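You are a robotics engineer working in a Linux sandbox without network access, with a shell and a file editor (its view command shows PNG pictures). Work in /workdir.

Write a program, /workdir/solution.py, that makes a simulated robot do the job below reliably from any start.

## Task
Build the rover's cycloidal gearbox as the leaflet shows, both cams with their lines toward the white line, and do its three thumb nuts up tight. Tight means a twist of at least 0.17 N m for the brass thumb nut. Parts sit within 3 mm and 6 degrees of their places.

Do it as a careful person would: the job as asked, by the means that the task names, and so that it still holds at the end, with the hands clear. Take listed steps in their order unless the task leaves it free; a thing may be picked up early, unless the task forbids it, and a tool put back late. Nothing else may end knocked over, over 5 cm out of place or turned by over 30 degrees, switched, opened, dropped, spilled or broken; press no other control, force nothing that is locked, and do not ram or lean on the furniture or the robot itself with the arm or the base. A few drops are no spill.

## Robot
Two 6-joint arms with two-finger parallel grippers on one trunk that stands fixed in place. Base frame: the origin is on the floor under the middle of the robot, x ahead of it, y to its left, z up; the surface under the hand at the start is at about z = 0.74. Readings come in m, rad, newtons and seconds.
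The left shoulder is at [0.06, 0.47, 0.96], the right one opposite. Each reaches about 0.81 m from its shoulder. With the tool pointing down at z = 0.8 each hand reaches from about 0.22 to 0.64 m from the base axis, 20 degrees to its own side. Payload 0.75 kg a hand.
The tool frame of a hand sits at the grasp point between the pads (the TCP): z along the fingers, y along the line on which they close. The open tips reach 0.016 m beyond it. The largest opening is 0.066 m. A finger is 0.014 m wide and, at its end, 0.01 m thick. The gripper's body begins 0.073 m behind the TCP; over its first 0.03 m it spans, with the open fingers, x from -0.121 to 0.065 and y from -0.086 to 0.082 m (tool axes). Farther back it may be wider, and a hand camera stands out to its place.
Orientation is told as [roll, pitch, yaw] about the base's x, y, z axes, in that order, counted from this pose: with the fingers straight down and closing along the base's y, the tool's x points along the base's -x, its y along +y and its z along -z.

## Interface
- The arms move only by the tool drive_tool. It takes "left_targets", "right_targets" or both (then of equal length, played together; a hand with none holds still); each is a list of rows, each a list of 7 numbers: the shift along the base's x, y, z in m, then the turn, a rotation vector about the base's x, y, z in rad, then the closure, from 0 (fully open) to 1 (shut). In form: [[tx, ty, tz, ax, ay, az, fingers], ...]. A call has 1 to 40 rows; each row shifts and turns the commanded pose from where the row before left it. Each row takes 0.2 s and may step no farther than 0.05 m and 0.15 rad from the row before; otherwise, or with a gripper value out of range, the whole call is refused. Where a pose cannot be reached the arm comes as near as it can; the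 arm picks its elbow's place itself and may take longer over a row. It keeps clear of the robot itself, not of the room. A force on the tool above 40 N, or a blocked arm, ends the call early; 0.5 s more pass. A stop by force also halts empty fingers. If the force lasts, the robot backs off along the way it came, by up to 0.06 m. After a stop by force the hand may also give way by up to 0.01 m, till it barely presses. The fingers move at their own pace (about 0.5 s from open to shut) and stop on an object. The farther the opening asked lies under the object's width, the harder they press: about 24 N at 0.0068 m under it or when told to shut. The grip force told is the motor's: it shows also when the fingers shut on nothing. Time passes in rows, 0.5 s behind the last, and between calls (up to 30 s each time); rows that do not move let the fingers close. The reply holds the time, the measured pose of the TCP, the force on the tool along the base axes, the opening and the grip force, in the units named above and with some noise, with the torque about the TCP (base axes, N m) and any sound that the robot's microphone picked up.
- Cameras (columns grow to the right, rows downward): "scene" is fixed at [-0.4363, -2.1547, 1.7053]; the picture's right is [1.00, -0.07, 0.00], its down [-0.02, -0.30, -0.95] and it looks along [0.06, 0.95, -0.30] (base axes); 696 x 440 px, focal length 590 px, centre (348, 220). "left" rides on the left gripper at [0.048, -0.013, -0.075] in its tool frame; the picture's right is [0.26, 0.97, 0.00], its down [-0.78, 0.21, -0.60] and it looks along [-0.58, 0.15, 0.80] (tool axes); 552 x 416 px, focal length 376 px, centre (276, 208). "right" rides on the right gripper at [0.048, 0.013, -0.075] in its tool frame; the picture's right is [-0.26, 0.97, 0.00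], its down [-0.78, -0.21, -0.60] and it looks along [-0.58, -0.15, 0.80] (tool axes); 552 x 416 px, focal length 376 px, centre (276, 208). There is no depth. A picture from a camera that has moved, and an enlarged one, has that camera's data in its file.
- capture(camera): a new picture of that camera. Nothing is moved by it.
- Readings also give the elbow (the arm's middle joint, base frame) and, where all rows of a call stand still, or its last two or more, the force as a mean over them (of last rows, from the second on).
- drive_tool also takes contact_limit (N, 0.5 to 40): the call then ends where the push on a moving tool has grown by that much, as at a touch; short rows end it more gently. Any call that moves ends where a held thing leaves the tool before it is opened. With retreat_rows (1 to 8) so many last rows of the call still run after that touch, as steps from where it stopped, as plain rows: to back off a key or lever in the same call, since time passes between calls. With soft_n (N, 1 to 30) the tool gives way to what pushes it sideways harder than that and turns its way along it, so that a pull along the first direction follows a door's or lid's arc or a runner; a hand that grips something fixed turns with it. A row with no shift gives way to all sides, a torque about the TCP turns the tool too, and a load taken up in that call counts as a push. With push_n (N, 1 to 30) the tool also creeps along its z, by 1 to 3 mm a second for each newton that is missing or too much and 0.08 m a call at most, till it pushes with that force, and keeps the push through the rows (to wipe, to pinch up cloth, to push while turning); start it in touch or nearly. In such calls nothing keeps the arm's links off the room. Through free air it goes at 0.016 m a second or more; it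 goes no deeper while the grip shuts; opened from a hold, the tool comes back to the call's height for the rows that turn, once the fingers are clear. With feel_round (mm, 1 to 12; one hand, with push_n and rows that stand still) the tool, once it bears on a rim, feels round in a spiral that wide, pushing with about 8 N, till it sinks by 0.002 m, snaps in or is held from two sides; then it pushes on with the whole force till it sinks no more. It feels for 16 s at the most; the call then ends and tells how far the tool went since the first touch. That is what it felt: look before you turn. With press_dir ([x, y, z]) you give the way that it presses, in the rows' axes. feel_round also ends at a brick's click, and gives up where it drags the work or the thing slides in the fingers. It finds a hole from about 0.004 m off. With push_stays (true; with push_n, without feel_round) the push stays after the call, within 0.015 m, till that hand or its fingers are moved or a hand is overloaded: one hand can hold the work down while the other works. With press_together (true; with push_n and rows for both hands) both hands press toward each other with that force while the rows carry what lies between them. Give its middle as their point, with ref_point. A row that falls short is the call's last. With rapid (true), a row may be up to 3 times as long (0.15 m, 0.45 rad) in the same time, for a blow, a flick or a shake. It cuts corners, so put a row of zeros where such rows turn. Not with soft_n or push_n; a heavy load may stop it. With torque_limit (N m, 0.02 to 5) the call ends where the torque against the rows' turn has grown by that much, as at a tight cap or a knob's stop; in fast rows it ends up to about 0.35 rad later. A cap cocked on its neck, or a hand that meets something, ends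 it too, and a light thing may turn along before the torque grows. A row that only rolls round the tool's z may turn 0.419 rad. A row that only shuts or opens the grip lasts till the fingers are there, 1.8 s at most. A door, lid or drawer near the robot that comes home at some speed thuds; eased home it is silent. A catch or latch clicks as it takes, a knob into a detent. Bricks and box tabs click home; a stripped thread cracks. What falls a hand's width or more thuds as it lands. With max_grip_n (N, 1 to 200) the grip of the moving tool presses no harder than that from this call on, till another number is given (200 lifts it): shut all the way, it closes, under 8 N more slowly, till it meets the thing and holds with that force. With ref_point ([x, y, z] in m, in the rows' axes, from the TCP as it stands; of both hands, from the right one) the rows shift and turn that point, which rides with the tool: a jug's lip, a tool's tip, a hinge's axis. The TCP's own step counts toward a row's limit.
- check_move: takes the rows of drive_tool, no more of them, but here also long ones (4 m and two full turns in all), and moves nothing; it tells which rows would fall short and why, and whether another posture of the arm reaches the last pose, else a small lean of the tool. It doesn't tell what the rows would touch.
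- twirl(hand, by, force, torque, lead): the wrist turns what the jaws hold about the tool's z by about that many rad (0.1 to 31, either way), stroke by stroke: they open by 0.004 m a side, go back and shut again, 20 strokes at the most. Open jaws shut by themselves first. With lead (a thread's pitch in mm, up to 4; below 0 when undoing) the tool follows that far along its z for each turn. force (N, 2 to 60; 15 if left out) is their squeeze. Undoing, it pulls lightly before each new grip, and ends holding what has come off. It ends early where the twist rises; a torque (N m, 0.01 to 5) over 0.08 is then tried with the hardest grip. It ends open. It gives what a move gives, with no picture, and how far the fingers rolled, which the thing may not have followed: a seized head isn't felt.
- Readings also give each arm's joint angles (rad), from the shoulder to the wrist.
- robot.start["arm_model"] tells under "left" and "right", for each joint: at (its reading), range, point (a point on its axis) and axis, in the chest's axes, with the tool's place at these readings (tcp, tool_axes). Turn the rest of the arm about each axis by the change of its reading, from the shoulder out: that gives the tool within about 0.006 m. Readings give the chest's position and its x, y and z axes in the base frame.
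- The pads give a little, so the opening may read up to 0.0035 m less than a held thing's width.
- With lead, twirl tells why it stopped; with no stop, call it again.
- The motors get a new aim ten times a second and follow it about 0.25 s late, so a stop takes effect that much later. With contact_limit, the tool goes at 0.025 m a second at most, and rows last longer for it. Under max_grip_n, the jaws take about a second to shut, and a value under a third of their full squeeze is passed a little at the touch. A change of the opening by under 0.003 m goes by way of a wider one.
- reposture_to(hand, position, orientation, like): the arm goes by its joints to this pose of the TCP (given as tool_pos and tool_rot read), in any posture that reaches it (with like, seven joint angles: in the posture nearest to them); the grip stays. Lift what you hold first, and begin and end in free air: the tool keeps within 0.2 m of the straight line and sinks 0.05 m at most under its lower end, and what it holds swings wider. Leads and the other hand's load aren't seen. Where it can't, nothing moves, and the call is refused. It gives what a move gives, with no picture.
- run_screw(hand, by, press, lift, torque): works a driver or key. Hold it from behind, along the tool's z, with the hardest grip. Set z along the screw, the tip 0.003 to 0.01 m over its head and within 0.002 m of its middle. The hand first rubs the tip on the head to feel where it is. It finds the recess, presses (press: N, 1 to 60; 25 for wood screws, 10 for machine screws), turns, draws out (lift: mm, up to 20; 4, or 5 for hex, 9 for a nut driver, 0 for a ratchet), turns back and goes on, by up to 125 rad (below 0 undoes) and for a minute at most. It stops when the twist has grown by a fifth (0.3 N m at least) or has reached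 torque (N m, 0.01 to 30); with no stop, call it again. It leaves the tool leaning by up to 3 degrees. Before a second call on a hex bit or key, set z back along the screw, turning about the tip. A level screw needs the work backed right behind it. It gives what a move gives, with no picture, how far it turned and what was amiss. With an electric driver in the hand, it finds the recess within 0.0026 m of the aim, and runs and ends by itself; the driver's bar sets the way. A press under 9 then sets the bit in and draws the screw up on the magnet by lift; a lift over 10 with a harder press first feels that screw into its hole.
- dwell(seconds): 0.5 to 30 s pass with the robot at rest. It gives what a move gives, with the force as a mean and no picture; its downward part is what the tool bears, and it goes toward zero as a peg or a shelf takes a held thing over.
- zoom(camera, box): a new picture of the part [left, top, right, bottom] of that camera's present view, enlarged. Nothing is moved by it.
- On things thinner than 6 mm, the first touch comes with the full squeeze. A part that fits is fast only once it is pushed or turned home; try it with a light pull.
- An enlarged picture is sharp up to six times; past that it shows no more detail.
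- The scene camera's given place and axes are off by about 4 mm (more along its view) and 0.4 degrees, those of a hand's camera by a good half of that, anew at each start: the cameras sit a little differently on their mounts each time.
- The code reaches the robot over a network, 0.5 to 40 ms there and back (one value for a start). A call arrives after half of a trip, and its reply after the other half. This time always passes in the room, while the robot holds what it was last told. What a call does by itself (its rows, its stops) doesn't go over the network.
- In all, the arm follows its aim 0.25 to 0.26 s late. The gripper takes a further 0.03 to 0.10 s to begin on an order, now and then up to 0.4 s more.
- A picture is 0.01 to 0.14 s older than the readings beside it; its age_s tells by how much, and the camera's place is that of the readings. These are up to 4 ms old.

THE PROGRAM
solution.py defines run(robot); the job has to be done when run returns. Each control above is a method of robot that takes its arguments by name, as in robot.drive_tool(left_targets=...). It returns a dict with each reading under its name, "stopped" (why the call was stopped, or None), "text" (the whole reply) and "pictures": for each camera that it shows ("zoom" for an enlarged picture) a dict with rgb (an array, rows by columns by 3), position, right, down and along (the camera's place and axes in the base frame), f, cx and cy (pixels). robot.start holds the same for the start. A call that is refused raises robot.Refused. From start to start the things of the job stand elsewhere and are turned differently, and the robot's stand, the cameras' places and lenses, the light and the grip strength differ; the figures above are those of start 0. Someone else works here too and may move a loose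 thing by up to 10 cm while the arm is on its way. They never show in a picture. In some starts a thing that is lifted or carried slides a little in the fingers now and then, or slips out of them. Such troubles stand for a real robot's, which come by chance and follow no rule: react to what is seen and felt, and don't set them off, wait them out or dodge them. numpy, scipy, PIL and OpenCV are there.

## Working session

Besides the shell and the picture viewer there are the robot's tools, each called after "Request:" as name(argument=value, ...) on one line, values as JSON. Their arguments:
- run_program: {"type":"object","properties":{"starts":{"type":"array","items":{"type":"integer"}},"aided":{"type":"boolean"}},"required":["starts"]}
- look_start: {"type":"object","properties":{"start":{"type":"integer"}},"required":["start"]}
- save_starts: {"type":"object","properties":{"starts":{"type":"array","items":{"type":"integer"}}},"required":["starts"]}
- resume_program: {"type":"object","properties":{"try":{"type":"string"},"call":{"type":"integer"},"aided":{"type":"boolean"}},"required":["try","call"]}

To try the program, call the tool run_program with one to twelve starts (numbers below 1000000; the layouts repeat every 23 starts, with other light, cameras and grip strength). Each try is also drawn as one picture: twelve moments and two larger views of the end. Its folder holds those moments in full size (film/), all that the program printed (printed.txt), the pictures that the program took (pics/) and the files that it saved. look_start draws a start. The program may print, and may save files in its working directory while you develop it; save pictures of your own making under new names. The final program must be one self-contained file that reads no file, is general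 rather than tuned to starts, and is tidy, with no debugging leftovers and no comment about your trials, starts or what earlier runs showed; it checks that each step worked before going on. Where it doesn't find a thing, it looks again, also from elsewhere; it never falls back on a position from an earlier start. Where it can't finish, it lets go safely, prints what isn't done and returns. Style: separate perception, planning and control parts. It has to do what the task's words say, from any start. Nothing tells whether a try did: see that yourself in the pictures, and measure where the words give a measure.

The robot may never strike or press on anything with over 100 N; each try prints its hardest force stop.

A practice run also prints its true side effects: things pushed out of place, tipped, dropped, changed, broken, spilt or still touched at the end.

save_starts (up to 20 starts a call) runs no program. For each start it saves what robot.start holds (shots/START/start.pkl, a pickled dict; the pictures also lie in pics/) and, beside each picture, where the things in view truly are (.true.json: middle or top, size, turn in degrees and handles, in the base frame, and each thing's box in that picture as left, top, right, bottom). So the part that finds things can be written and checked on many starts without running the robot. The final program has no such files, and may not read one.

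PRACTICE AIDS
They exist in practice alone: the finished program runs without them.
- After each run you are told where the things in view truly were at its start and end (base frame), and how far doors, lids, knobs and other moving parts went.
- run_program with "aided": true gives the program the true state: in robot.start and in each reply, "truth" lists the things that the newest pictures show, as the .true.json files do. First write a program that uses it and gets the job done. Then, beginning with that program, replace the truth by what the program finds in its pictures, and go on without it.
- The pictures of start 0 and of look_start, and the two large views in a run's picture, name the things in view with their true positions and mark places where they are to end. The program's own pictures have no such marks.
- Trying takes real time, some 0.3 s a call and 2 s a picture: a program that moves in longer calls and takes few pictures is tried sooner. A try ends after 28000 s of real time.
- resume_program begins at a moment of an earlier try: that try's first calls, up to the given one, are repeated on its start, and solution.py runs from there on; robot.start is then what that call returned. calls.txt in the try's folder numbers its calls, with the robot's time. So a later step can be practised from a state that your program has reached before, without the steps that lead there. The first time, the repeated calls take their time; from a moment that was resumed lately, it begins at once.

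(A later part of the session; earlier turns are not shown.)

```bash
cd /workdir; cat src/50_arm.py src/52_hand.py
```

```text
# ======================================================================================
# Control: one arm
# ======================================================================================

FRICTION_BAND = np.array([5.0, 12.5, 10.0, 3.0, 3.5, 7.0]) / 1000
JOINT_STIFFNESS = np.array([43.0, 265, 227, 10, 37, 20]) * 1000
TRUSTED_ROWS = 60


def closure_for(opening):
    return float(np.clip(1 - opening / MAX_OPENING, 0, 1))


class Arm:
    """Moves one soft arm. It keeps track of the command and makes up for sag and joint friction.

    Rows only shift the command, and it creeps off; so it is set outright every so many rows and after each stop."""

    def __init__(self, robot, side):
        self.robot, self.side, start = robot, side, robot.start
        chest = pose_of(np.array(start["chest position"]) * 1000, rot(rotvec(np.array(start["chest axes"], float).T)))
        self.linkage = Linkage(start["arm_model"][side], chest)
        self.offsets, self.closure = np.zeros(6), 0.0
        self.band, self.droop = FRICTION_BAND.copy(), np.zeros(6)
        self.read(start)
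        self.command, self.trusted = self.joints.copy(), 0
        given = start["pictures"][side]
        camera = pose_of(np.array(given["position"]) * 1000, rot(rotvec(np.c_[given["right"], given["down"], given["along"]])))
        self.given_mount = self.mount = inverse(self.tool()) @ camera

    def read(self, reply):
        roll, pitch, yaw = reply[f"{self.side}_tool_rot"]
        turn = rot([0, 0, yaw]) @ rot([0, pitch, 0]) @ rot([roll, 0, 0]) @ FINGERS_DOWN
        angles = np.array(reply[f"{self.side}_joint angles"])[MOVING_JOINTS]
        joints = self.linkage.solve(pose_of(np.array(reply[f"{self.side}_tool_pos"]) * 1000, turn), angles)
        self.joints = angles if joints is None else joints
        self.opening = reply[f"{self.side}_gripper_width"] * 1000
        self.reply = reply

    def tool(self):
        """Where the tool truly is, as far as calibration tells."""
        return self.linkage.forward(self.joints + self.offsets)[0]

    def strain(self, poses, reach=MAX_STRETCH):
        return self.linkage.strain(poses, reach, self.offsets)

    def look(self):
        """A view: a new picture and the camera's pose. It follows a move, which leaves fresh readings."""
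        picture = Picture(self.robot.capture(camera=self.side)["pictures"][self.side])
        picture.mask_fingers(self.opening, self.mount, 3)
        return picture, self.tool() @ self.mount

    def receive(self, reply):
        self.read(reply)
        if reply["stopped"] or "out of reach" in reply["text"]:
            self.command, self.trusted = self.neutral(self.joints + self.offsets), 0
            raise Stopped(f"the {self.side} arm ended a move early: {reply['stopped'] or 'it fell short of a pose'}")

    def reposture(self, command):
        """Sets the command outright to these joint angles."""
        pose = self.linkage.forward(command)[0]
        turn = pose[:3, :3] @ FINGERS_DOWN
        angles = [np.arctan2(turn[2, 1], turn[2, 2]), -np.arcsin(turn[2, 0]), np.arctan2(turn[1, 0], turn[0, 0])]
        try:
            reply = self.robot.reposture_to(hand=self.side, position=(pose[:3, 3] / 1000).tolist(),
                                            orientation=[float(a) for a in angles], like=np.insert(command, 2, 0).tolist())
        except self.robot.Refused:
            return
        self.command, self.trusted = command, TRUSTED_ROWS
        self.receive(reply)

    def play(self, commands, **options):
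        """Sends joint commands, one a row where the step allows it."""
        if self.trusted <= 0:
            self.reposture(self.command)
        poses = [self.linkage.forward(joints)[0] for joints in [self.command, *commands]]
        rows = []
        for step in (difference(b, a) for a, b in zip(poses, poses[1:])):
            count = int(max(length(step[:3]) / 49, length(step[3:]) / 0.148)) + 1
            rows += [[*(step[:3] / 1000 / count).tolist(), *(step[3:] / count).tolist(), float(self.closure)]] * count
        self.trusted -= len(rows)
        for first in range(0, len(rows), 40):
            try:
                self.receive(self.robot.drive_tool(**{f"{self.side}_targets": rows[first:first + 40]}, **options))
            except self.robot.Refused as refusal:
                self.command, self.trusted = self.neutral(self.joints + self.offsets), 0
                raise Stopped(f"the {self.side} arm refused a move: {refusal}") from refusal
        self.command = np.array(commands[-1])

    def neutral(self, joints):
        """The command under which the arm rests at these true joint angles."""
        return joints - self.offsets - self.linkage.sag(joints) - self.droop

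    def bend(self, joints):
        """How far the command must lie beyond the joints for each newton that the tool presses down."""
        return -self.linkage.forward(joints)[1][2] / JOINT_STIFFNESS

    def follow(self, path, push=None, load=0.0, let_up=True):
        """Takes the true joint angles along a path. The command leads by the friction, and lets up at the end.

        With push, the tool then presses down with so many newtons; with load, it does so all the way.
        Without either, the path is in free air and teaches the friction."""
        path = np.array([self.joints + self.offsets, *path])
        ways = np.clip(np.diff(path, axis=0) / 4e-4, -1, 1)
        neutral = np.array([self.neutral(joints) + load * self.bend(joints) for joints in path])
        commands = [neutral[0] + ways[0] * self.band, *(neutral[1:] + ways * self.band)]
        if push:
            commands += [commands[-1] + push * share * self.bend(path[-1]) for share in np.linspace(0, 1, 2 + int(push / 2))[1:]]
        self.play(commands + [commands[-1]] * 2 + [neutral[-1]] * let_up)
        if push is None and not load:
            miss = np.clip(self.joints + self.offsets - path[-1], -0.01, 0.01) * (abs(ways[-1]) == 1)
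            self.droop = np.clip(self.droop + 0.17 * miss, -0.012, 0.012)
            self.band = np.clip(self.band - 0.17 * miss * ways[-1], 0.5 * FRICTION_BAND, 2 * FRICTION_BAND)

    def line(self, pose, start, speed=40.0):
        """Joint angles, one set a row, along the straight line from the start angles to a pose."""
        here, path = self.linkage.forward(start)[0], [start]
        step = difference(pose, here)
        count = int(max(length(step[:3]) / speed, length(step[3:]) / 0.13)) + 1
        for share in np.arange(1, count + 1) / count:
            path.append(self.linkage.solve(nudged(here, step * share), path[-1]))
            if path[-1] is None:
                raise Trouble(f"the {self.side} arm cannot reach along a line")
        return path[1:]

    def arc(self, pose, start):
        """Joint angles along the way that the joints take by themselves to a pose, lifted where it would dip."""
        goal = self.linkage.posture(pose, MAX_STRETCH + 8)
        if goal is None:
            raise Trouble(f"the {self.side} arm cannot reach a pose")
        probes = [self.linkage.forward(start + (goal - start) * share)[0] for share in np.linspace(0, 1, 7)]
        strides = np.array([difference(b, a) for a, b in zip(probes, probes[1:])])
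        count = int(6 * max(length(strides[:, :3]).max() / 44, length(strides[:, 3:]).max() / 0.135)) + 1
        path = []
        for share in np.arange(1, count + 1) / count:
            joints = start + (goal - start) * share
            passing = self.linkage.forward(joints)[0]
            dip = (1 - share) * probes[0][2, 3] + share * pose[2, 3] - passing[2, 3]
            lifted = self.linkage.solve(shifted(passing, UP * dip), joints) if dip > 0.1 else None
            path.append(joints if lifted is None else lifted)
        return path

    def travel(self, pose, before=(), after=()):
        """Goes straight through the poses before, swings over to the pose, and goes straight through those after."""
        path = [self.joints + self.offsets]
        for stop in before:
            path += self.line(stop, path[-1])
        path += self.arc(pose, path[-1])
        for stop in after:
            path += self.line(stop, path[-1], 25)
        self.follow(path[1:-1] + [0.25 * path[-2] + 0.75 * path[-1], path[-1]])

    def slide(self, pose, speed=10.0, push=None):
        self.follow(self.line(pose, self.joints + self.offsets, speed), push)

    def detour(self, goals, point, still):
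        """Joint angles that take a point of the tool through goals while some joints stay still, and the worst lean on the way."""
        free, path, lean = [k for k in range(6) if k not in still], [self.joints + self.offsets], 0.0
        weights = np.array([1, 1, 1, 3, 3, 30])
        for goal in goals:
            joints = path[-1].copy()
            for _ in range(4):
                tool, rates = self.linkage.forward(joints)
                miss = np.r_[apply(goal, point) - apply(tool, point), difference(goal, tool)[3:]]
                rates[:3] += np.cross(rates[3:].T, tool[:3, :3] @ point).T
                joints[free] += np.clip(np.linalg.lstsq(rates[:, free] * weights[:, None], miss * weights, rcond=None)[0], -0.2, 0.2)
            overreaches = ELBOW in free and self.linkage.stretch(tool) > max(MAX_STRETCH + 4, self.linkage.stretch(self.tool()))
            lean = np.inf if overreaches or length(miss[:3]) > 0.5 else max(lean, length(miss[3:]))
            path.append(joints)
        return path[1:], lean

    def inch(self, goals, point, push=None):
        """Takes a point of the tool through nearby goals. The waist and the elbow, whose friction is hard to
        foresee, stay still as long as the wrist can stand in for them without leaning the tool much."""
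        detours = [self.detour(goals, point, still) for still in ((WAIST, ELBOW), (ELBOW,), (WAIST,), ())]
        path, lean = min(detours, key=lambda detour: max(detour[1], 1.2 * DEG))
        if lean > 4 * DEG:
            raise Trouble(f"the {self.side} arm is at the end of its reach")
        self.follow(path, push)

    def set_opening(self, opening, squeeze=200):
        """Moves the fingers, with the arm pushing on nothing; they press with so many newtons at most."""
        self.closure = closure_for(opening)
        self.play([self.neutral(self.joints + self.offsets)] * 2, max_grip_n=squeeze)


# ======================================================================================
# Control: one hand at work
# ======================================================================================

TIGHT = 0.17            # N m
RUN_UP = 0.1


def steps(start, end, step):
    return np.linspace(start, end, int(np.ceil(abs(end - start) / step - 1e-6)) + 1)[1:]


class Hand(Arm):
    """An arm that takes parts and sets them down. held is the pose of its part in the tool frame."""

    def __init__(self, robot, side, bench):
        super().__init__(robot, side)
        self.bench, self.part, self.held, self.grip = bench, None, None, None
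        self.home = pose_of((290, np.sign(self.linkage.shoulder[1]) * 440, 1030), FINGERS_DOWN)
        self.parked = False

    def raised(self, pose):
        """The pose at the height where the hand and its part clear everything, drawn in if it is too far out."""
        lowest = pose[2, 3] - 17 if self.part is None else min(pose[2, 3] - 17, (pose @ self.held)[2, 3])
        pose = shifted(pose, UP * max(CARRY_Z - 5 - lowest, 0))
        return shifted(pose, -max(self.linkage.stretch(pose) - MAX_STRETCH, 0) * np.r_[polar(1, self.linkage.bearing(self.linkage.wrist(pose))), 0])

    def go(self, pose, opening=None):
        """Goes up, over and down to a pose; the fingers take the opening once they are up."""
        here, up, over = self.tool(), self.raised(self.tool()), self.raised(pose)
        before = [up] if up[2, 3] > here[2, 3] + 1 else []
        self.parked = False
        if opening is not None and closure_for(opening) != self.closure:
            if before:
                self.slide(before.pop(), 30)
            self.closure = closure_for(opening)
        self.travel(over, before, [pose] if over[2, 3] > pose[2, 3] + 1 else [])

    def park(self):
        if not self.parked:
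            self.go(self.home)
            self.parked = True

    def rise(self, height):
        self.slide(shifted(self.tool(), UP * height), 6)

    def withdraw(self):
        """Takes the hand straight up from whatever it is at. Empty fingers first let go of what they may pinch."""
        if self.part is None and self.closure == 1:
            self.set_opening(self.opening + 6)
        self.slide(self.raised(shifted(self.tool(), UP * 10)), 8, 0)

    def approach(self, move):
        """Goes over the part and looks at it. Tells whether it stands about where the move expects it."""
        part, goal = move.part, move.part.pose @ move.grip.pose
        above = shifted(goal, UP * (part.kind.shape.top - move.grip.tip + 13))
        back = above @ pose_of((8, 0, -14))
        choices = [(pose, opening) for pose in (back, above) for opening in (MAX_OPENING, 50, move.grip.opening) if opening >= move.grip.opening]
        rooms = self.bench.room(np.array([pose for pose, _ in choices]), [opening for _, opening in choices], part, goal[0, 3] + 30, 6)
        pose, opening = choices[np.minimum(rooms, 1).argmax()]
        self.go(pose, opening)
        view = self.look()
        for other in self.bench.neighbours(part):
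            self.locate(other, view, 12, 0.8)
        return self.locate(part, view, 14)

    def locate(self, part, view, reach, least=0.55):
        """Finds a part anew within reach of its known place; tells whether it is there."""
        if part.seat is not None:
            return self.inspect(part, view) is not None
        kind, fit = fit_any_rest(part.kind, part.pose, view, self.bench.bodies(part), reach)
        if fit.score < least or fit.count < 30:
            return False
        turn = yaw_of(fit.pose) - yaw_of(part.pose)
        pose = fit.pose @ pose_of(yaw=(wrap(turn, kind.period) if kind.period else 0) - turn)
        part.kind, part.pose = kind, pose if lean_of(pose) > 2 * DEG else pose_of(pose[:3, 3], yaw=yaw_of(pose))
        return True

    def inspect(self, part, view):
        """The step from its seat to where the part is, or None if it does not show there."""
        housing = self.sight_housing(view)
        seat = housing @ part.seat.pose
        fit = fit_at_seat(part.kind, seat, [view], self.bench.bodies(part))
        if fit.score < 0.45 or fit.count < 30:
            return None
        misfit = difference(fit.pose, seat) * [1, 1, 1, 1, 1, part.kind.period > 0]
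        part.pose = nudged(seat, misfit * [1, 1, 1, 0, 0, 1])
        return misfit

    def sight_housing(self, view):
        """The housing's pose as this view has it, which is truer for this posture than the calibrated one."""
        others = self.bench.bodies(self.part)[1:] + ([] if self.part is None else [(self.part.kind.shape, self.tool() @ self.held)])
        fit = fit_shape(HOUSING, self.bench.housing, [view], spread(1.0, 1.0, 0.2 * DEG, 0.2 * DEG), others)
        return fit.pose if fit.score > 0.5 and fit.count > 80 else self.bench.housing

    def take(self, move):
        """Grips the part that the hand has approached."""
        part, grip, pads = move.part, move.grip, UP * FINGER_END
        depth = part.kind.shape.top - grip.tip
        self.closure = closure_for(grip.opening)
        self.slide(shifted(part.pose @ grip.pose, UP * (depth + 5)))
        for _ in range(6):
            view = self.look()
            if not self.locate(part, view, 3, 0.42) and in_sight(part.kind, part.pose, view, self.bench.bodies(part)):
                raise Trouble(f"the {part.kind.name} is not where it was seen")
            goal = part.pose @ grip.pose
            self.inch([shifted(goal, UP * height) for height in np.linspace(depth + 3, 0, 4)], pads, 0)
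            for _ in range(3):
                miss = apply(self.tool(), pads) - apply(goal, pads)
                if length(miss[:2]) < 1.8 and abs(miss[2]) < 1.3 or miss[2] > min(depth - 2, 7):
                    break
                self.inch([shifted(goal, -0.6 * miss * UP)], pads, 0)
            if miss[2] < 3:
                break
            self.inch([shifted(goal, UP * (depth + 5))], pads, 0)
        else:
            raise Trouble(f"the fingers do not get down beside the {part.kind.name}")
        self.pinch(part, grip.width)
        self.part, self.grip, self.held = part, grip, inverse(self.tool()) @ part.pose
        self.held[1, 3] = inverse(grip.pose)[1, 3]
        view = self.look()
        self.check_held(view, in_sight(part.kind, part.pose, view, self.bench.bodies(part)))

    def pinch(self, part, width):
        self.set_opening(0)
        if not width - 5 < self.opening < width + 2:
            raise Trouble(f"the grip on the {part.kind.name} is not as wide as the part")

    def holds_on(self):
        return self.part is not None and self.opening > self.grip.width - 6

    def check_held(self, view, must_see=True):
        """Finds how the part sits in the fingers. Unless that must be seen, it is enough to feel the part there."""
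        if not self.holds_on():
            raise Trouble(f"the {self.part.kind.name} has slipped out of the fingers")
        fit = fit_held(self.part.kind, self.held, (view[0], self.mount))
        if fit.score > 0.4:
            self.held = fit.pose
        elif must_see:
            raise Trouble(f"the {self.part.kind.name} does not show clearly in the fingers")

    def tip(self):
        """The height of the fingertips on the held part."""
        corners = [(x, y * (self.opening / 2 + 10), FINGER_END) for x in (-PAD_HALF, PAD_HALF) for y in (-1, 1)]
        return apply(inverse(self.held), corners)[:, 2].min()

    def let_go(self):
        """Opens the fingers a little, and draws them up clear of the part."""
        depth, self.part = self.part.kind.shape.top - min(self.tip(), self.grip.tip), None
        self.set_opening(min(self.grip.width + 2.5, MAX_OPENING))
        self.rise(depth + 16)

    def set_down(self, place):
        """Puts the held part on the table."""
        self.go(shifted(place, UP * 12) @ inverse(self.held))
        self.check_held(self.look(), False)
        self.slide(place @ inverse(self.held), 3, 2)
        self.part.seat, (self.part.kind, self.part.pose) = None, come_to_rest(self.part.kind, self.tool() @ self.held)
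        self.held = inverse(self.tool()) @ self.part.pose
        self.let_go()

    def enter(self, seat, goal):
        """Brings the held part over its seat and into its mouth; goal is its seated pose in the housing's frame."""
        rim = seat.mouth - seat.pose[2, 3]
        self.go(shifted(self.bench.housing @ goal, UP * (rim + 7)) @ inverse(self.held))
        trim = np.zeros(3)
        for attempt in range(16):
            view = self.look()
            self.check_held(view)
            target = self.sight_housing(view) @ goal
            aim = shifted(target, np.r_[polar(0.25 * max(attempt - 2, 0) ** 0.7, 2.4 * attempt), 0])
            self.inch([shifted(aim, trim + UP * (rim + height)) @ inverse(self.held) for height in (3, 2, 0.5, -1, -3)], self.held[:3, 3], 3)
            miss = (self.tool() @ self.held)[:3, 3] - target[:3, 3]
            if rim - 3 < miss[2] < rim - 0.8 and length(miss[:2]) < 2:
                self.inch([shifted(self.tool(), -2 * UP)], self.held[:3, 3], 5)
                miss = (self.tool() @ self.held)[:3, 3] - target[:3, 3]
            if miss[2] < rim - 3 and length(miss[:2]) < 3:
                return target
            trim[:2] -= 0.3 * np.clip(miss[:2] - aim[:2, 3] + target[:2, 3], -2, 2)
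            self.inch([shifted(self.tool(), UP * (rim + height - miss[2])) for height in (2, 4)], self.held[:3, 3], 0)
        raise Trouble(f"the {seat.kind.name} does not go into its seat")

    def sink(self, target, leeway):
        """Lowers the entered part toward the target; it has to get within the leeway of it."""
        for push in (0, 3, 6, 10):
            short = (self.tool() @ self.held)[2, 3] - target[2, 3]
            if short < (1.5 if push < 6 else leeway):
                return
            self.slide(shifted(self.tool(), -UP * short), 2.5, push)
        if (self.tool() @ self.held)[2, 3] - target[2, 3] > leeway:
            raise Trouble(f"the {self.part.kind.name} sticks on its way down")

    def align(self, goal, tolerance):
        """Turns the held part about its axis until it points as the goal, in the housing's frame, does."""
        for _ in range(3):
            view = self.look()
            self.check_held(view)
            pose = self.tool() @ self.held
            turn = wrap(yaw_of(self.sight_housing(view) @ goal) - yaw_of(pose), self.part.kind.period)
            if abs(turn) < tolerance:
                return
            self.inch([turned_about(self.tool(), pose[:3, 3], UP * turn)], self.held[:3, 3], 0)

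    def swing(self, foot, first, angles, push=None, load=0.0):
        """Takes the tool clockwise round a nut's axis, through these angles from its first pose.

        Tells the twist in N m that the wrist's roll is left with, its own friction included."""
        path = [self.joints + self.offsets]
        for angle in angles:
            path.append(self.linkage.solve(pose_of(foot, yaw=-angle) @ first, path[-1]))
            if path[-1] is None:
                raise Trouble(f"the {self.side} arm cannot follow the nut round")
        self.follow(path[1:], push, load, let_up=False)
        return np.dot(self.reply[f"{self.side}_wrist_torque"], self.tool()[:3, 2]) / first[2, 2]

    def straddle(self, goal):
        """Puts the open pads where the goal has them."""
        pads = UP * FINGER_END
        for _ in range(3):
            if length((apply(inverse(goal) @ self.tool(), pads) - pads) * [1, 0.6, 1]) < 1.6:
                return
            self.inch([goal], pads, 0)

    def stroke(self, nut, foot, angle, piece, load):
        """Grips the nut and turns it piece by piece, unless the pads wander on it. Tells the turn and each piece's twist."""
        self.pinch(nut, GRIPS[NUT][0].width)
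        first, begin, twists = shifted(self.tool(), -foot), 0.0, []
        for end in steps(0, angle, piece):
            twists.append(self.swing(foot - UP * end / TURN, first, steps(begin, end, STROKE_STEP), 0, load))
            wander, begin = apply(inverse(pose_of(foot, yaw=-end) @ first), self.tool()[:3, 3]), end
            if length(wander * [1, 0.4, 1]) > 2.2:
                break
        self.set_opening(NUT_OPENING)
        return begin, twists

    def screw_down(self, nut, first, span):
        """Turns a nut down in long strokes, then in short pieces until it withstands a tight twist again and again."""
        foot = nut.pose[:3, 3]
        self.go(pose_of(foot + UP * 22) @ first, NUT_OPENING)
        self.slide(pose_of(foot) @ first, 6, 0)
        angle, frictions, twists, spent = 0.0, [], [], max(nut.turned + TURN, (nut.seat.thread + 4) * TURN)
        height = foot[2] - apply(self.bench.housing, nut.seat.pose[:3, 3])[2]
        while np.sum(np.array(twists[-8:]) > TIGHT) < 4 and nut.turned < spent:
            frictions.append(self.swing(foot, first, [*steps(angle, 0, STROKE_STEP), *steps(0, RUN_UP, RUN_UP / 2)]))
            misfit = self.inspect(nut, self.look())
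            if misfit is None:
                raise Trouble("a nut does not show on its stud")
            height = (height + np.clip(misfit[2], 0, nut.seat.thread)) / 2
            foot = nut.pose[:3, 3] - misfit[:3] + UP * height
            self.straddle(pose_of(foot, yaw=-RUN_UP) @ first)
            free = min(misfit[2], nut.seat.thread - nut.turned / TURN) > 2 + span / TURN
            turn, felt = self.stroke(nut, foot, span - RUN_UP, TURN if free else 0.5, 4.0 * (height > 5.5))
            angle, nut.turned = RUN_UP + turn, nut.turned + turn
            twists += [twist - np.median(frictions) for twist in felt]
        self.rise(22)
        if height > 2.5:
            raise Trouble("a nut does not go all the way down")
```

```bash
cd /workdir; cat src/40_linkage.py src/42_room.py src/44_plan.py
```

```text
# ======================================================================================
# Planning: an arm's reach
# ======================================================================================

FINGERS_DOWN = np.diag([-1.0, 1.0, -1.0])
MOVING_JOINTS = [0, 1, 3, 4, 5, 6]
WAIST, SHOULDER, ELBOW, FOREARM, WRIST, ROLL = range(6)
MAX_OPENING = 66.0
MAX_STRETCH = 592.0


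def hand_turn(heading, tilt, roll=0.0):
    """The tool's axes with its tip tilted toward a heading; without roll, the camera is on the low side."""
    return rot(UP * heading) @ rot([0, -tilt, 0]) @ rot(UP * roll) @ FINGERS_DOWN


class Linkage:
    """The arm's kinematics, from the model that the robot tells."""

    def __init__(self, model, chest):
        self.rest = np.array(model["at"])[MOVING_JOINTS]
        self.limits = np.array(model["range"])[MOVING_JOINTS]
        self.points = apply(chest, np.array(model["point"])[MOVING_JOINTS] * 1000)
        axes = np.array(model["axis"])[MOVING_JOINTS] @ chest[:3, :3].T
        self.axes = axes / length(axes)[:, None]
        self.tool = chest @ pose_of(np.array(model["tcp"]) * 1000, rot(rotvec(np.array(model["tool_axes"], float).T)))
        self.shoulder, self.roll_sense = self.points[SHOULDER], np.sign(self.axes[ROLL] @ self.tool[:3, 2])
        self.hand_length = length(self.tool[:3, 3] - self.points[WRIST])

    def forward(self, joints):
        """The tool's pose and its Jacobian."""
        turn, shift, axes, points = np.eye(3), np.zeros(3), np.empty((6, 3)), np.empty((6, 3))
        for k in range(6):
            axes[k], points[k] = turn @ self.axes[k], turn @ self.points[k] + shift
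            turn = turn @ rot(self.axes[k] * (joints[k] - self.rest[k]))
            shift = points[k] - turn @ self.points[k]
        pose = pose_of(shift, turn) @ self.tool
        return pose, np.vstack([np.cross(axes, pose[:3, 3] - points).T, axes.T])

    def solve(self, pose, joints):
        """The joint angles for a pose, found from the given ones on; None where there are none."""
        joints, scale = np.array(joints, float), np.array([1, 1, 1, 200, 200, 200.0])
        for _ in range(30):
            reached, jacobian = self.forward(joints)
            miss, jacobian = difference(pose, reached) * scale, jacobian * scale[:, None]
            if abs(miss).max() < 0.005:
                return joints
            step = np.linalg.solve(jacobian.T @ jacobian + 0.5 * np.eye(6), jacobian.T @ miss)
            joints += step * min(1, 0.4 / abs(step).max())
        return None

    def posture(self, pose, stretch=MAX_STRETCH):
        """Joint angles for a pose with the elbow up, well clear of limits and singular postures; else None."""
        if not 200 < self.stretch(pose) < stretch:
            return None
        joints = np.array([self.rest[WAIST], 0.4, 1.4, 0, 1.2, 0])
        joints[WAIST] += np.sign(self.axes[WAIST, 2]) * wrap(self.bearing(self.wrist(pose)) - self.bearing(self.points[WRIST]))
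        joints[ROLL] = self.roll_sense * yaw_of(inverse(self.forward(joints)[0]) @ pose)
        joints = self.solve(pose, joints)
        if joints is None:
            return None
        joints[ROLL] = wrap(joints[ROLL])
        within = (joints > self.limits[:, 0] + 0.17) & (joints < self.limits[:, 1] - 0.17 * (np.arange(6) != SHOULDER))
        return joints if within.all() and joints[WRIST] > 0.35 and abs(joints[FOREARM]) < 1.2 else None

    def strain(self, poses, reach, offsets):
        """How awkward each of many poses is for the arm; infinite where it cannot take the pose."""
        wrist, elbow = self.wrist(poses) - self.shoulder, self.points[ELBOW] - self.shoulder
        stretch, flat = length(wrist), length(wrist[..., :2])
        upper, fore = length(elbow), length(self.points[WRIST] - self.points[ELBOW])
        lift, pitch = (np.arctan2(wrist[..., 2], flat) + sense * np.arccos(np.clip((stretch ** 2 + a ** 2 - b ** 2) / (2 * stretch * a), -1, 1))
                       for sense, a, b in ((1, upper, fore), (-1, fore, upper)))
        ahead = elbow[:2] @ polar(1, self.bearing(self.points[WRIST]))
        stoop = self.rest[SHOULDER] + np.arctan2(elbow[2], ahead) - lift - offsets[SHOULDER] - self.limits[SHOULDER, 1]
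        out = wrist * [1, 1, 0] / flat[..., None]
        forearm = out * np.cos(pitch)[..., None] + UP * np.sin(pitch)[..., None]
        hinge = np.cross(forearm, poses[..., :3, 2])
        bend = np.arctan2(length(hinge), dot(forearm, poses[..., :3, 2]))
        twist, roll = (np.arccos(np.clip(dot(hinge, axis) / length(hinge), -1, 1)) for axis in (np.cross(UP, out), poses[..., :3, 1]))
        possible = (stretch < reach) & (stretch > 230) & (flat > 150) & (stoop < -0.02)
        possible &= (bend > 0.45) & (bend < 1.95) & (twist < 1.1) & (roll < 2.8)
        straight = (np.maximum(stretch - 550, 0) / 60) ** 2 + (np.maximum(stretch - 578, 0) / 14) ** 2
        return np.where(possible, straight + 0.4 * twist ** 2 + 0.3 * (roll / 2.8) ** 4, np.inf)

    def wrist(self, pose):
        return pose[..., :3, 3] - self.hand_length * pose[..., :3, 2]

    def stretch(self, pose):
        return length(self.wrist(pose) - self.shoulder)

    def bearing(self, point):
        return np.arctan2(point[1] - self.shoulder[1], point[0] - self.shoulder[0])

    def sag(self, joints):
        """How far gravity bends each joint from its command."""
        pose, jacobian = self.forward(joints)
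        return -3.6e-5 * (jacobian[2] + np.cross(jacobian[3:].T, -110 * pose[:3, 2])[:, 2])


# ======================================================================================
# Planning: the room that the hand has
# ======================================================================================

DECK_X, DECK_Z = 179.0, 836.0
PAD_HALF, FINGER_END = 7.0, 16.0


def outline_points(corners, step):
    return np.vstack([np.linspace(a, b, int(length(b - a) / step) + 1, endpoint=False) for a, b in zip(corners, np.roll(corners, -1, 0))])


def hand_points():
    """Points on the shut hand, how far each moves with the opening, and the gap that each should keep."""
    groups = []
    for side in (-1, 1):
        groups.append((np.array([(x, side * 5, FINGER_END) for x in (-3.5, 0, 3.5)]), side / 2, 1.2))
        for depth in (0, 3, 6, 9, 12, 16, 20, 24, 29, 34, 40, 47, 55, 65, 75, 85):
            x0, x1, thick = (-PAD_HALF, PAD_HALF, 10) if depth < 34 else (min(-15, -0.33 * depth), max(15, 0.28 * depth), max(25, 0.45 * depth))
            corners = np.c_[bar(x0, x1, thick / 2) + (0, side * thick / 2), np.full(4, FINGER_END - depth)]
            groups.append((outline_points(corners, max(3.6, depth / 9)), side / 2, max(1.2, depth / 16)))
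    for x0, x1, half, z0, z1 in ((-19, 19, 77, -73, -98), (19, 62, 26, -70, -98), (-121, -40, 28, -90, -135), (-35, 35, 30, -115, -135)):
        groups += [(outline_points(np.c_[bar(x0, x1, half), np.full(4, z)], 9), 0, 6) for z in np.linspace(z0, z1, 3)]
    groups += [(np.c_[ring(42, step=18), np.full(14, z)], 0, 8) for z in range(-150, -240, -25)]
    return tuple(np.concatenate([np.broadcast_to(group[k], group[0].shape[:None if k == 0 else 1]) for group in groups]) for k in range(3))


HAND_POINTS, HAND_SPREAD, HAND_GAPS = hand_points()


class Bench:
    """What is known to stand on the table. Until the housing is found, it is sought straight ahead."""

    def __init__(self):
        self.housing, self.parts = pose_of((450, 0, PLATE_Z)), []

    def bodies(self, without=None):
        return [(HOUSING, self.housing)] + [(part.kind.shape, part.pose) for part in self.parts if part is not without]

    def loose(self, kind):
        return [part for part in self.parts if part.kind.upright is kind and part.seat is None]

    def lacks(self, kind):
        return sum(part.kind.upright is kind for part in self.parts) < kind.count

    def part_at(self, seat):
        return next((part for part in self.parts if part.seat is seat), None)

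    def neighbours(self, part):
        """The loose parts round a part, the nearest first."""
        gaps = {other: length(other.pose[:2, 3] - part.pose[:2, 3]) - other.kind.shape.radius - part.kind.shape.radius
                for other in self.parts if other is not part and other.seat is None}
        return sorted((other for other in gaps if gaps[other] < 45), key=gaps.get)

    def built(self, part, seats):
        """The bench as it will be with these seats filled and only one part left loose."""
        later = Bench()
        later.housing, later.parts = self.housing, [part] + [Part(seat.kind, self.housing @ seat.pose, seat=seat) for seat in seats]
        return later

    def room(self, tools, openings, without=None, reach=0.0, slack=0.0):
        """For each tool pose, the least share that the hand keeps of the gaps it should keep, beyond some slack.

        The leaflet leans back from a line behind the housing, and stands behind x = reach at least."""
        openings = np.broadcast_to(openings, len(tools))
        return np.concatenate([self._room(tools[k:k + 50], openings[k:k + 50], without, reach, slack) for k in range(0, len(tools), 50)])

    def _room(self, tools, openings, without, reach, slack):
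        local = HAND_POINTS + np.multiply.outer(openings, np.outer(HAND_SPREAD, [0, 1, 0]))
        points = local @ tools[:, :3, :3].transpose(0, 2, 1) + tools[:, None, :3, 3] - np.outer((HAND_GAPS - 1.2) / 3, UP)
        height = points[..., 2] - TABLE_Z
        gaps = np.minimum(3 * height, 0.88 * (max(self.housing[0, 3] + 178, reach) + 0.53 * height - points[..., 0]))
        gaps = np.minimum(gaps, np.maximum(points[..., 0] - DECK_X, points[..., 2] - DECK_Z))
        for shape, pose in [(STAND, self.housing), *self.bodies(without)]:
            near = points[..., 2] < pose[2, 3] + shape.top + 8
            near[near] = length(points[near][:, :2] - pose[:2, 3]) < shape.radius + 20
            gaps[near] = np.minimum(gaps[near], shape.room(apply(inverse(pose), points[near])))
        return ((gaps - slack) / HAND_GAPS).min(1)

    def free_spots(self, part):
        """Places on the table where the part could stand well clear of all else."""
        radius = part.kind.shape.radius
        spots = self.housing[:2, 3] + list(itertools.product(range(-165, 130, 30), range(-330, 331, 30)))
        x, y = (spots - self.housing[:2, 3]).T
        clear = (x > radius - 190) & (x < 150 - radius)
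        clear &= STAND.room(apply(inverse(self.housing), np.c_[spots, np.full(len(spots), TABLE_Z)])) > radius + 22
        for other in self.parts:
            if other is not part:
                clear &= length(spots - other.pose[:2, 3]) > radius + other.kind.shape.radius + 22
        return spots[clear]


# ======================================================================================
# Planning: which hand takes which part, and how
# ======================================================================================

CARRY_Z = PLATE_Z + 70.0
STROKE_STEP = 7.5 * DEG
NUT_OPENING = 34.0
TILTS = np.array([-36, -30, -20, -10, 0, 6, 12, 18, 24, 30, 36, 42, 48, 53]) * DEG


def seat_at(kind, x, y, z, mouth, yaw=0.0, thread=0.0):
    return Seat(kind, pose_of((x, y, z), yaw=yaw), mouth, thread)


SEATS = [
    seat_at(GOLD_CAM, ECCENTRIC, 0, 0, 15.8),
    seat_at(BEARING, ECCENTRIC, 0, 0, LAYER),
    seat_at(ORANGE_DISC, ECCENTRIC, 0, 0, LAYER),
    seat_at(RED_CAM, -ECCENTRIC, 0, LAYER, 15.8),
    seat_at(BEARING, -ECCENTRIC, 0, LAYER, 2 * LAYER),
    seat_at(BLUE_DISC, -ECCENTRIC, 0, LAYER, 2 * LAYER),
    *[seat_at(ROLLER, *PINS[k], 0, 21.0) for k in (0, 3, 5, 2, 4, 1, 6)],
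    seat_at(HUB, 0, 0, 1.1, 2 * LAYER),
    seat_at(COVER, 0, 0, SHOULDER_Z, STUD_TOP, 30 * DEG),
    *[seat_at(NUT, *stud, SHOULDER_Z + LAYER, STUD_TOP - 1, thread=7.0) for stud in STUDS],
]


@dataclass(eq=False)
class Grip:
    """A way to hold a part. Grips of one family differ only by the part's symmetry."""
    kind: Kind
    pose: np.ndarray    # the tool's pose in the part's frame
    width: float
    opening: float      # how far the fingers open on their way down
    tip: float          # the height of the fingertips on the part
    family: int
    cost: float


def pad_place(tilt, tip, top):
    """The tilted tool's position at which the pads end at the height tip and their part under top is centred on the origin."""
    pad = np.array([(x, 0, FINGER_END - depth) for x in np.linspace(-PAD_HALF, PAD_HALF, 29) for depth in np.arange(0, 30, 0.5)])
    pad = pad @ hand_turn(0, tilt).T
    lift = tip - pad[:, 2].min()
    return np.array([-pad[pad[:, 2] + lift < top, 0].mean(), 0, lift])


@dataclass
class Hold:
    """Where the pads go on a part: at middle along a heading and aside of it, first and then every step degrees (0 all round).

    They cover the part from the height tip up to top, or else up to its own top."""
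    width: float
    opening: float
    tip: float = 1.2
    top: float = np.inf
    first: int = 0
    step: int = 0
    middle: float = 0.0
    aside: float = 0.0
    cost: float = 0.0


def disc_holds(valley):
    """A disc is held across two lobes, either straight opposite or beside a valley."""
    opposite = [Hold(64.2, MAX_OPENING, first=valley, step=60, middle=middle, cost=1.0 + 0.03 * middle ** 2) for middle in (-4, 0, 4)]
    return opposite + [Hold(58.2, MAX_OPENING, first=valley + 30, step=60, middle=middle, cost=0.01 * (abs(middle) - 10) ** 2)
                       for middle in (-13, -10, -7, 0, 7, 10, 13)]


def fallen_holds(shape, tip, top):
    """A fallen part is best held straight across its axis, but any heading will do to move it."""
    spans = {heading: apply(pose_of(yaw=-heading * DEG) @ shape.frame, shape.upright.points)[:, 1] for heading in range(0, 360, 30)}
    return [Hold(np.ptp(span), np.ptp(span) + 10, tip, top, heading, 360, aside=(span.min() + span.max()) / 2, cost=8 * (heading % 180 > 0))
            for heading, span in spans.items()]


HOLDS = {
    GOLD_CAM: [Hold(17.2, 26)],
    RED_CAM: [Hold(17.2, 26)],
    BEARING: [Hold(25.1, 34)],
    ORANGE_DISC: disc_holds(0),
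    BLUE_DISC: disc_holds(30),
    ROLLER: [Hold(16.0, 25, 12.5)],
    LYING_ROLLER: fallen_holds(LYING_ROLLER.shape, 1.2, 12),
    HUB: [Hold(18.9, 29, 32, step=60)],
    COVER: [Hold(18.0, 28, first=first, step=120, middle=middle) for first, middle in ((0, 57), (180, -57))],
    NUT: [Hold(24.4, NUT_OPENING, 6.0)],
    ASKEW_NUT: fallen_holds(ASKEW_NUT.shape, 4, 16),
    LYING_NUT: fallen_holds(LYING_NUT.shape, 4, 16),
    FLIPPED_NUT: [Hold(24.4, NUT_OPENING, 1.2, 10)],
}


def grips_of(kind, tilts, round_step, lifts=(0,)):
    grips, families = [], {}
    for (number, hold), lift, tilt in itertools.product(enumerate(HOLDS[kind]), lifts, tilts):
        tip, top = hold.tip + lift, min(hold.top, kind.shape.top - 0.7)
        if top - tip < 4.2:
            continue
        pose = pose_of(pad_place(tilt, tip, top) + (hold.middle, hold.aside, 0), hand_turn(0, tilt))
        for heading in range(hold.first, hold.first + 360, hold.step or round_step):
            family = families.setdefault((number, lift, tilt, heading % round(kind.period / DEG) if kind.period else 0), len(families))
            cost = hold.cost + 0.4 * lift + (tilt / 0.5) ** 2
            grips.append(Grip(kind, pose_of(yaw=heading * DEG) @ pose, hold.width, hold.opening, tip, family, cost))
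    return grips


GRIPS = {kind: grips_of(kind, TILTS, 15) for kind in HOLDS}


@dataclass(eq=False)
class Move:
    """One hand takes a part to its seat, or else to one of some (place, cost) on the table."""
    cost: float
    arm: object
    part: Part
    grip: Grip
    taking: float       # the share of the cost that lies in taking the part
    places: list = None


class Planner:
    """Weighs grips by the arm's strain and the hand's room. It shuns the tool poses at which something failed."""

    def __init__(self, arms, bench):
        self.arms, self.bench, self.failures = arms, bench, []

    def strains(self, arm, places, holds, reach=MAX_STRETCH):
        """For each of a part's places and each hold on it, the strain of standing there and of carrying it above."""
        tools = places[..., None, :, :] @ holds
        raised = tools.copy()
        raised[..., 2, 3] += np.maximum(CARRY_Z - places[..., None, 2, 3], 0)
        return arm.strain(tools, reach) + np.where(np.isfinite(arm.strain(raised, reach + 13)), 0, np.inf)

    def weigh(self, arm, part, place, holds, openings, least_room=0.15, reach=MAX_STRETCH):
        place = shifted(place, UP * max(TABLE_Z - place[2, 3], 0))
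        costs = self.strains(arm, place, holds, reach)
        chosen = np.isfinite(costs)
        if chosen.any():
            tools = place @ holds[chosen]
            room = self.bench.room(tools, np.broadcast_to(openings, len(holds))[chosen], part, place[0, 3] + part.kind.shape.radius + 8)
            costs[chosen] += np.where(room > least_room, np.maximum(room, 0.1) ** -2, np.inf)
            for failed in self.failures:
                turned = 3 - np.einsum("nij,ij->n", tools[:, :3, :3], failed[:3, :3])
                costs[chosen] += 3 * np.exp(-turned / 0.3 - (length(tools[:, :2, 3] - failed[:2, 3]) / 25) ** 2)
        return costs

    def costs(self, arm, part, place, leaving=False, grips=None):
        """For each grip, the cost of taking the part from a place or leaving it there."""
        grips = grips or GRIPS[part.kind]
        openings = [min(grip.width + 2, MAX_OPENING) if leaving else grip.opening for grip in grips]
        return self.weigh(arm, part, place, np.array([grip.pose for grip in grips]), openings) + [grip.cost for grip in grips]

    def release_places(self, seat):
        """The places at and over a seat where a part may be let go, with the cost of the drop."""
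        drops = [drop for drop in (0, 1.5, 3, 4.5) if seat.mouth - seat.pose[2, 3] - seat.thread - drop > 3]
        return [(shifted(self.bench.housing @ seat.pose, UP * (seat.thread + drop)), 0.2 * drop) for drop in drops]

    def table_places(self, part):
        period = part.kind.period
        yaws = np.arange(0, period - 1e-6, min(period / 3, 30 * DEG)) if period else [0.0]
        return np.array([pose_of((*spot, TABLE_Z), yaw=yaw) for spot in self.bench.free_spots(part) for yaw in yaws])

    def pair(self, arm, part, taking, leaving, places=None):
        """The best move, from the costs of each grip at both of its ends."""
        totals = taking + family_best(part.kind, leaving)
        return Move(totals.min(), arm, part, GRIPS[part.kind][totals.argmin()], taking[totals.argmin()], places)

    def staged(self, part, leaving):
        """The best move to a free place on the table, its cost counting the move that follows; leaving is that one's end."""
        kind, places = part.kind, self.table_places(part)
        taking = {arm: self.costs(arm, part, part.pose) for arm in self.arms}
        holds, own = np.array([grip.pose for grip in GRIPS[kind]]), np.array([grip.cost for grip in GRIPS[kind]])
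        hopes = length(places[:, :2, 3] - part.pose[:2, 3]) / 2000 + self.crowding(part, places[:, :2, 3]) / 300
        for some in np.array_split(np.arange(len(places)), 1 + len(places) // 40):
            strains = {arm: self.strains(arm, places[some], holds) + own for arm in self.arms}
            hopes[some] += sum(np.min([(strains[arm] + family_best(kind, end[arm])).min(1) for arm in self.arms], 0) for end in (taking, leaving))
        moves = []
        for count, number in enumerate(np.argsort(hopes)[:80]):
            there = {arm: self.costs(arm, part, places[number]) for arm in self.arms}
            onward = min(self.pair(arm, part, there[arm], leaving[arm]).cost for arm in self.arms)
            for arm in self.arms:
                moves.append(self.pair(arm, part, taking[arm], there[arm], [(places[number], 0)]))
                moves[-1].cost = 0.4 * moves[-1].cost + onward + 1.5
            if count > 10 and min(move.cost for move in moves) < hopes[number] + 4:
                break
        return min(moves, key=lambda move: move.cost)

    def crowding(self, part, spots):
        """How far other things reach into a hand's length round each spot."""
        near = sum(np.maximum(shape.radius + 90 - length(spots - pose[:2, 3]), 0) for shape, pose in self.bench.bodies(part))
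        return near + np.maximum(DECK_X + 170 - spots[:, 0], 0)

    def next_move(self, seat):
        """The best move toward filling a seat. Parts that the growing gearbox would hem in are moved away first."""
        for part in self.bench.parts:
            move = self.rescue(part) if part.seat is None and part.kind.upright is not seat.kind and self.gets_hemmed_in(part) else None
            if move:
                return move
        parts = [part for part in self.bench.loose(seat.kind) if part.kind is seat.kind]
        if parts:
            return self.best_move(parts, {arm: self.release_places(seat) for arm in self.arms}, True)
        part = self.bench.loose(seat.kind)[0]
        return self.best_move([part], {arm: self.righting_places(arm, part) for arm in self.arms}, False)

    def best_move(self, parts, places, seats):
        """The best move of one of some like parts toward one of each arm's (place, cost), which may be at their seat."""
        leaving = {arm: np.min([self.costs(arm, parts[0], place, True) + cost for place, cost in places[arm]], 0) for arm in self.arms}
        moves = [self.pair(arm, part, self.costs(arm, part, part.pose), leaving[arm], None if seats else places[arm])
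                 for part in parts for arm in self.arms]
        best = min(moves, key=lambda move: move.cost)
        if best.cost > (1e6 if best.part.staged else 3 if seats else 8):
            best = min(best, self.staged(best.part, leaving), key=lambda move: move.cost)
        move = best if best.cost < (1e6 if best.part.staged else 14 if seats else 25) else self.rescue(best.part)
        if move is None:
            raise Trouble(f"there is no room to take hold of the {best.part.kind.name}")
        return move

    def righting_places(self, arm, part):
        """(place, cost) at which a fallen part is a quarter turn at most nearer to standing, or falls there by itself.

        They lie across the arm's way, so that the hand can tilt far to both sides."""
        shape, spots = part.kind.shape, self.bench.free_spots(part)
        handy = np.argsort(abs(length(spots - arm.linkage.shoulder[:2]) - 450) / 2 + self.crowding(part, spots))[:5]
        places = [pose_of((*spot, TABLE_Z), yaw=arm.linkage.bearing(spot) + yaw * DEG) for spot in spots[handy] for yaw in (-105, -75, 75, 105)]
        return [(place @ shape.frame_at(max(shape.lean - 90 * DEG, 0) + short * DEG) @ inverse(shape.frame), (short / 8) ** 2)
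                for place in places for short in (0, 5, 10, 14)]

    def gets_hemmed_in(self, part):
        """Whether the part will be much harder to take by its turn than beside the gearbox as it is."""
        if part.staged or not 0 < part.pose[0, 3] - self.bench.housing[0, 3] or abs(part.pose[1, 3] - self.bench.housing[1, 3]) > 200:
            return False
        turn = max(number for number, seat in enumerate(SEATS) if seat.kind is part.kind.upright)
        now, later = (Planner(self.arms, self.bench.built(part, seats)) for seats in (filter(self.bench.part_at, SEATS), SEATS[:turn]))
        if min(later.costs(arm, part, part.pose).min() for arm in self.arms) < 8:
            return False
        return later.any_grip(part).cost > now.any_grip(part).cost + 2

    def rescue(self, part):
        """A move that gets hold of a part at all, or else of a neighbour that may be in the way; or None."""
        moves = (self.any_grip(each) for each in [part, *self.bench.neighbours(part)])
        return next((move for move in moves if np.isfinite(move.cost)), None)

    def any_grip(self, part):
        """The best move of a part to a free place, from a much finer choice of grips."""
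        grips = grips_of(part.kind, np.arange(-39, 58, 3) * DEG, 5, (0, 1.5, 3, 4.5))
        costs = np.array([self.costs(arm, part, part.pose, grips=grips) for arm in self.arms])
        arm, grip = np.unravel_index(costs.argmin(), costs.shape)
        return Move(costs.min(), self.arms[arm], part, grips[grip], costs.min(), self.refuges(self.arms[arm], part))

    def refuges(self, arm, part):
        """Free (place, cost) on the table that are handy for this arm, and not far off for the other."""
        places = self.table_places(part)
        away = {each: length(places[:, :2, 3] - each.linkage.shoulder[:2]) for each in self.arms}
        costs = np.maximum(away[arm] - 500, 0) / 100 + np.max(list(away.values()), 0) / 200
        return [(places[k], costs[k]) for k in np.argsort(costs)[:80]]

    def still_good(self, move):
        """Whether a move's grip suits the part where it has now been seen."""
        cost = self.weigh(move.arm, move.part, move.part.pose, move.grip.pose[None], move.grip.opening)[0]
        return move.grip.kind is move.part.kind and cost + move.grip.cost < 1.3 * move.taking + 0.5

    def placing(self, hand, places):
        """The best of some (place, cost) for the part as it sits in the hand, turned as its symmetry allows.

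        Where the fingers reach lower than planned, the place is raised by as much."""
        places = [(shifted(place, UP * max(hand.grip.tip - hand.tip(), 0)), cost) for place, cost in places]
        turns = np.array([pose_of(yaw=yaw) for yaw in np.arange(0, TURN - 1e-6, hand.part.kind.period or 7.5 * DEG)])
        holds, opening = turns @ inverse(hand.held), min(hand.grip.width + 2, MAX_OPENING)
        costs = np.array([self.weigh(hand, hand.part, place, holds, opening, 0.01, MAX_STRETCH + 4) + cost for place, cost in places])
        if not np.isfinite(costs.min()):
            raise Trouble(f"the {hand.part.kind.name} cannot be put down as it sits in the fingers")
        place, turn = np.unravel_index(costs.argmin(), costs.shape)
        return places[place][0] @ turns[turn]

    def turning(self, nut):
        """The hand that can turn a nut farthest in one stroke, its first pose from the nut's foot, and the stroke's angle."""
        headings, best = np.arange(2 * TURN, 0, -STROKE_STEP), (0.0, None, None, 0.0)
        for arm, tilt in itertools.product(self.arms, TILTS[TILTS >= 0]):
            grip = pose_of(pad_place(tilt, 5.0, 15), hand_turn(0, tilt))
            poses = np.array([pose_of(yaw=heading) @ grip for heading in headings])
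            tools = pose_of(apply(self.bench.housing, nut.seat.pose[:3, 3])) @ poses
            possible = (arm.strain(tools, MAX_STRETCH - 6) < 1.2) & (self.bench.room(tools, NUT_OPENING, nut, slack=2) > 1)
            runs, count = ndimage.label(possible)
            for run in (runs == number + 1 for number in range(count)):
                worth = (run.sum() - 1) / (1 + 2 * tilt)
                if worth > best[0]:
                    best = (worth, arm, poses[run][0], (run.sum() - 1) * STROKE_STEP)
        if best[3] < 0.5:
            raise Trouble("no hand can turn the nut")
        return best[1:]


def view_pose(arm, point, distance, turn):
    """The tool's pose with these axes that has the point in the camera's view, above the fingertips."""
    sight = arm.mount[:3, :3] @ [0, -0.2, 0.98]
    return pose_of(point - turn @ (arm.mount[:3, 3] + sight * distance), turn)


def best_view(arm, bench, point, distance, steepness=2.0, shunned=()):
    """A handy pose from which to look at a point: steeply down, and from another side than the shunned cameras."""
    bearing = arm.linkage.bearing(point)
    poses = np.array([view_pose(arm, point, distance * farther, hand_turn(bearing + heading, tilt, roll)) for farther, heading, tilt, roll in
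                      itertools.product((1, 1.25, 1.6), (-0.6, 0, 0.6), np.arange(-0.6, 0.9, 0.15), (0, -0.9, 0.9, -1.8, 1.8, -2.6, 2.6))])
    sights = (poses @ arm.mount)[:, :3, 3] - point
    costs = arm.strain(poses) + steepness * np.arccos(sights[:, 2] / length(sights)) ** 2 + 2 * (length(sights) / distance - 1)
    costs += 0.08 * (3 - np.einsum("nij,ij->n", poses[:, :3, :3], arm.tool()[:3, :3]))
    passing = point + np.linspace(0, 1, 40)[:, None, None] * sights - bench.housing[:3, 3]
    screened = (length(passing[..., :2]) < 72) & (passing[..., 2] < STUD_TOP)
    costs += 4 * (screened.any(0) & (length(passing[0, :, :2]) > 72))
    for camera in shunned:
        costs += 3 * np.exp(-(length(sights + point - camera[:3, 3]) / (0.6 * distance)) ** 2)
    for k in np.argsort(costs)[:np.isfinite(costs).sum()]:
        if poses[k, 2, 3] > CARRY_Z + 15 and bench.room(poses[k:k + 1], MAX_OPENING, slack=10)[0] > 1:
            return poses[k]
    raise Trouble(f"the {arm.side} arm finds no place to look from")


def family_best(kind, costs):
    """For each grip, the least cost in its family."""
    families = np.array([grip.family for grip in GRIPS[kind]])
    best = np.full(families.max() + 1, np.inf)
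    np.minimum.at(best, families, costs)
    return best[families]
```

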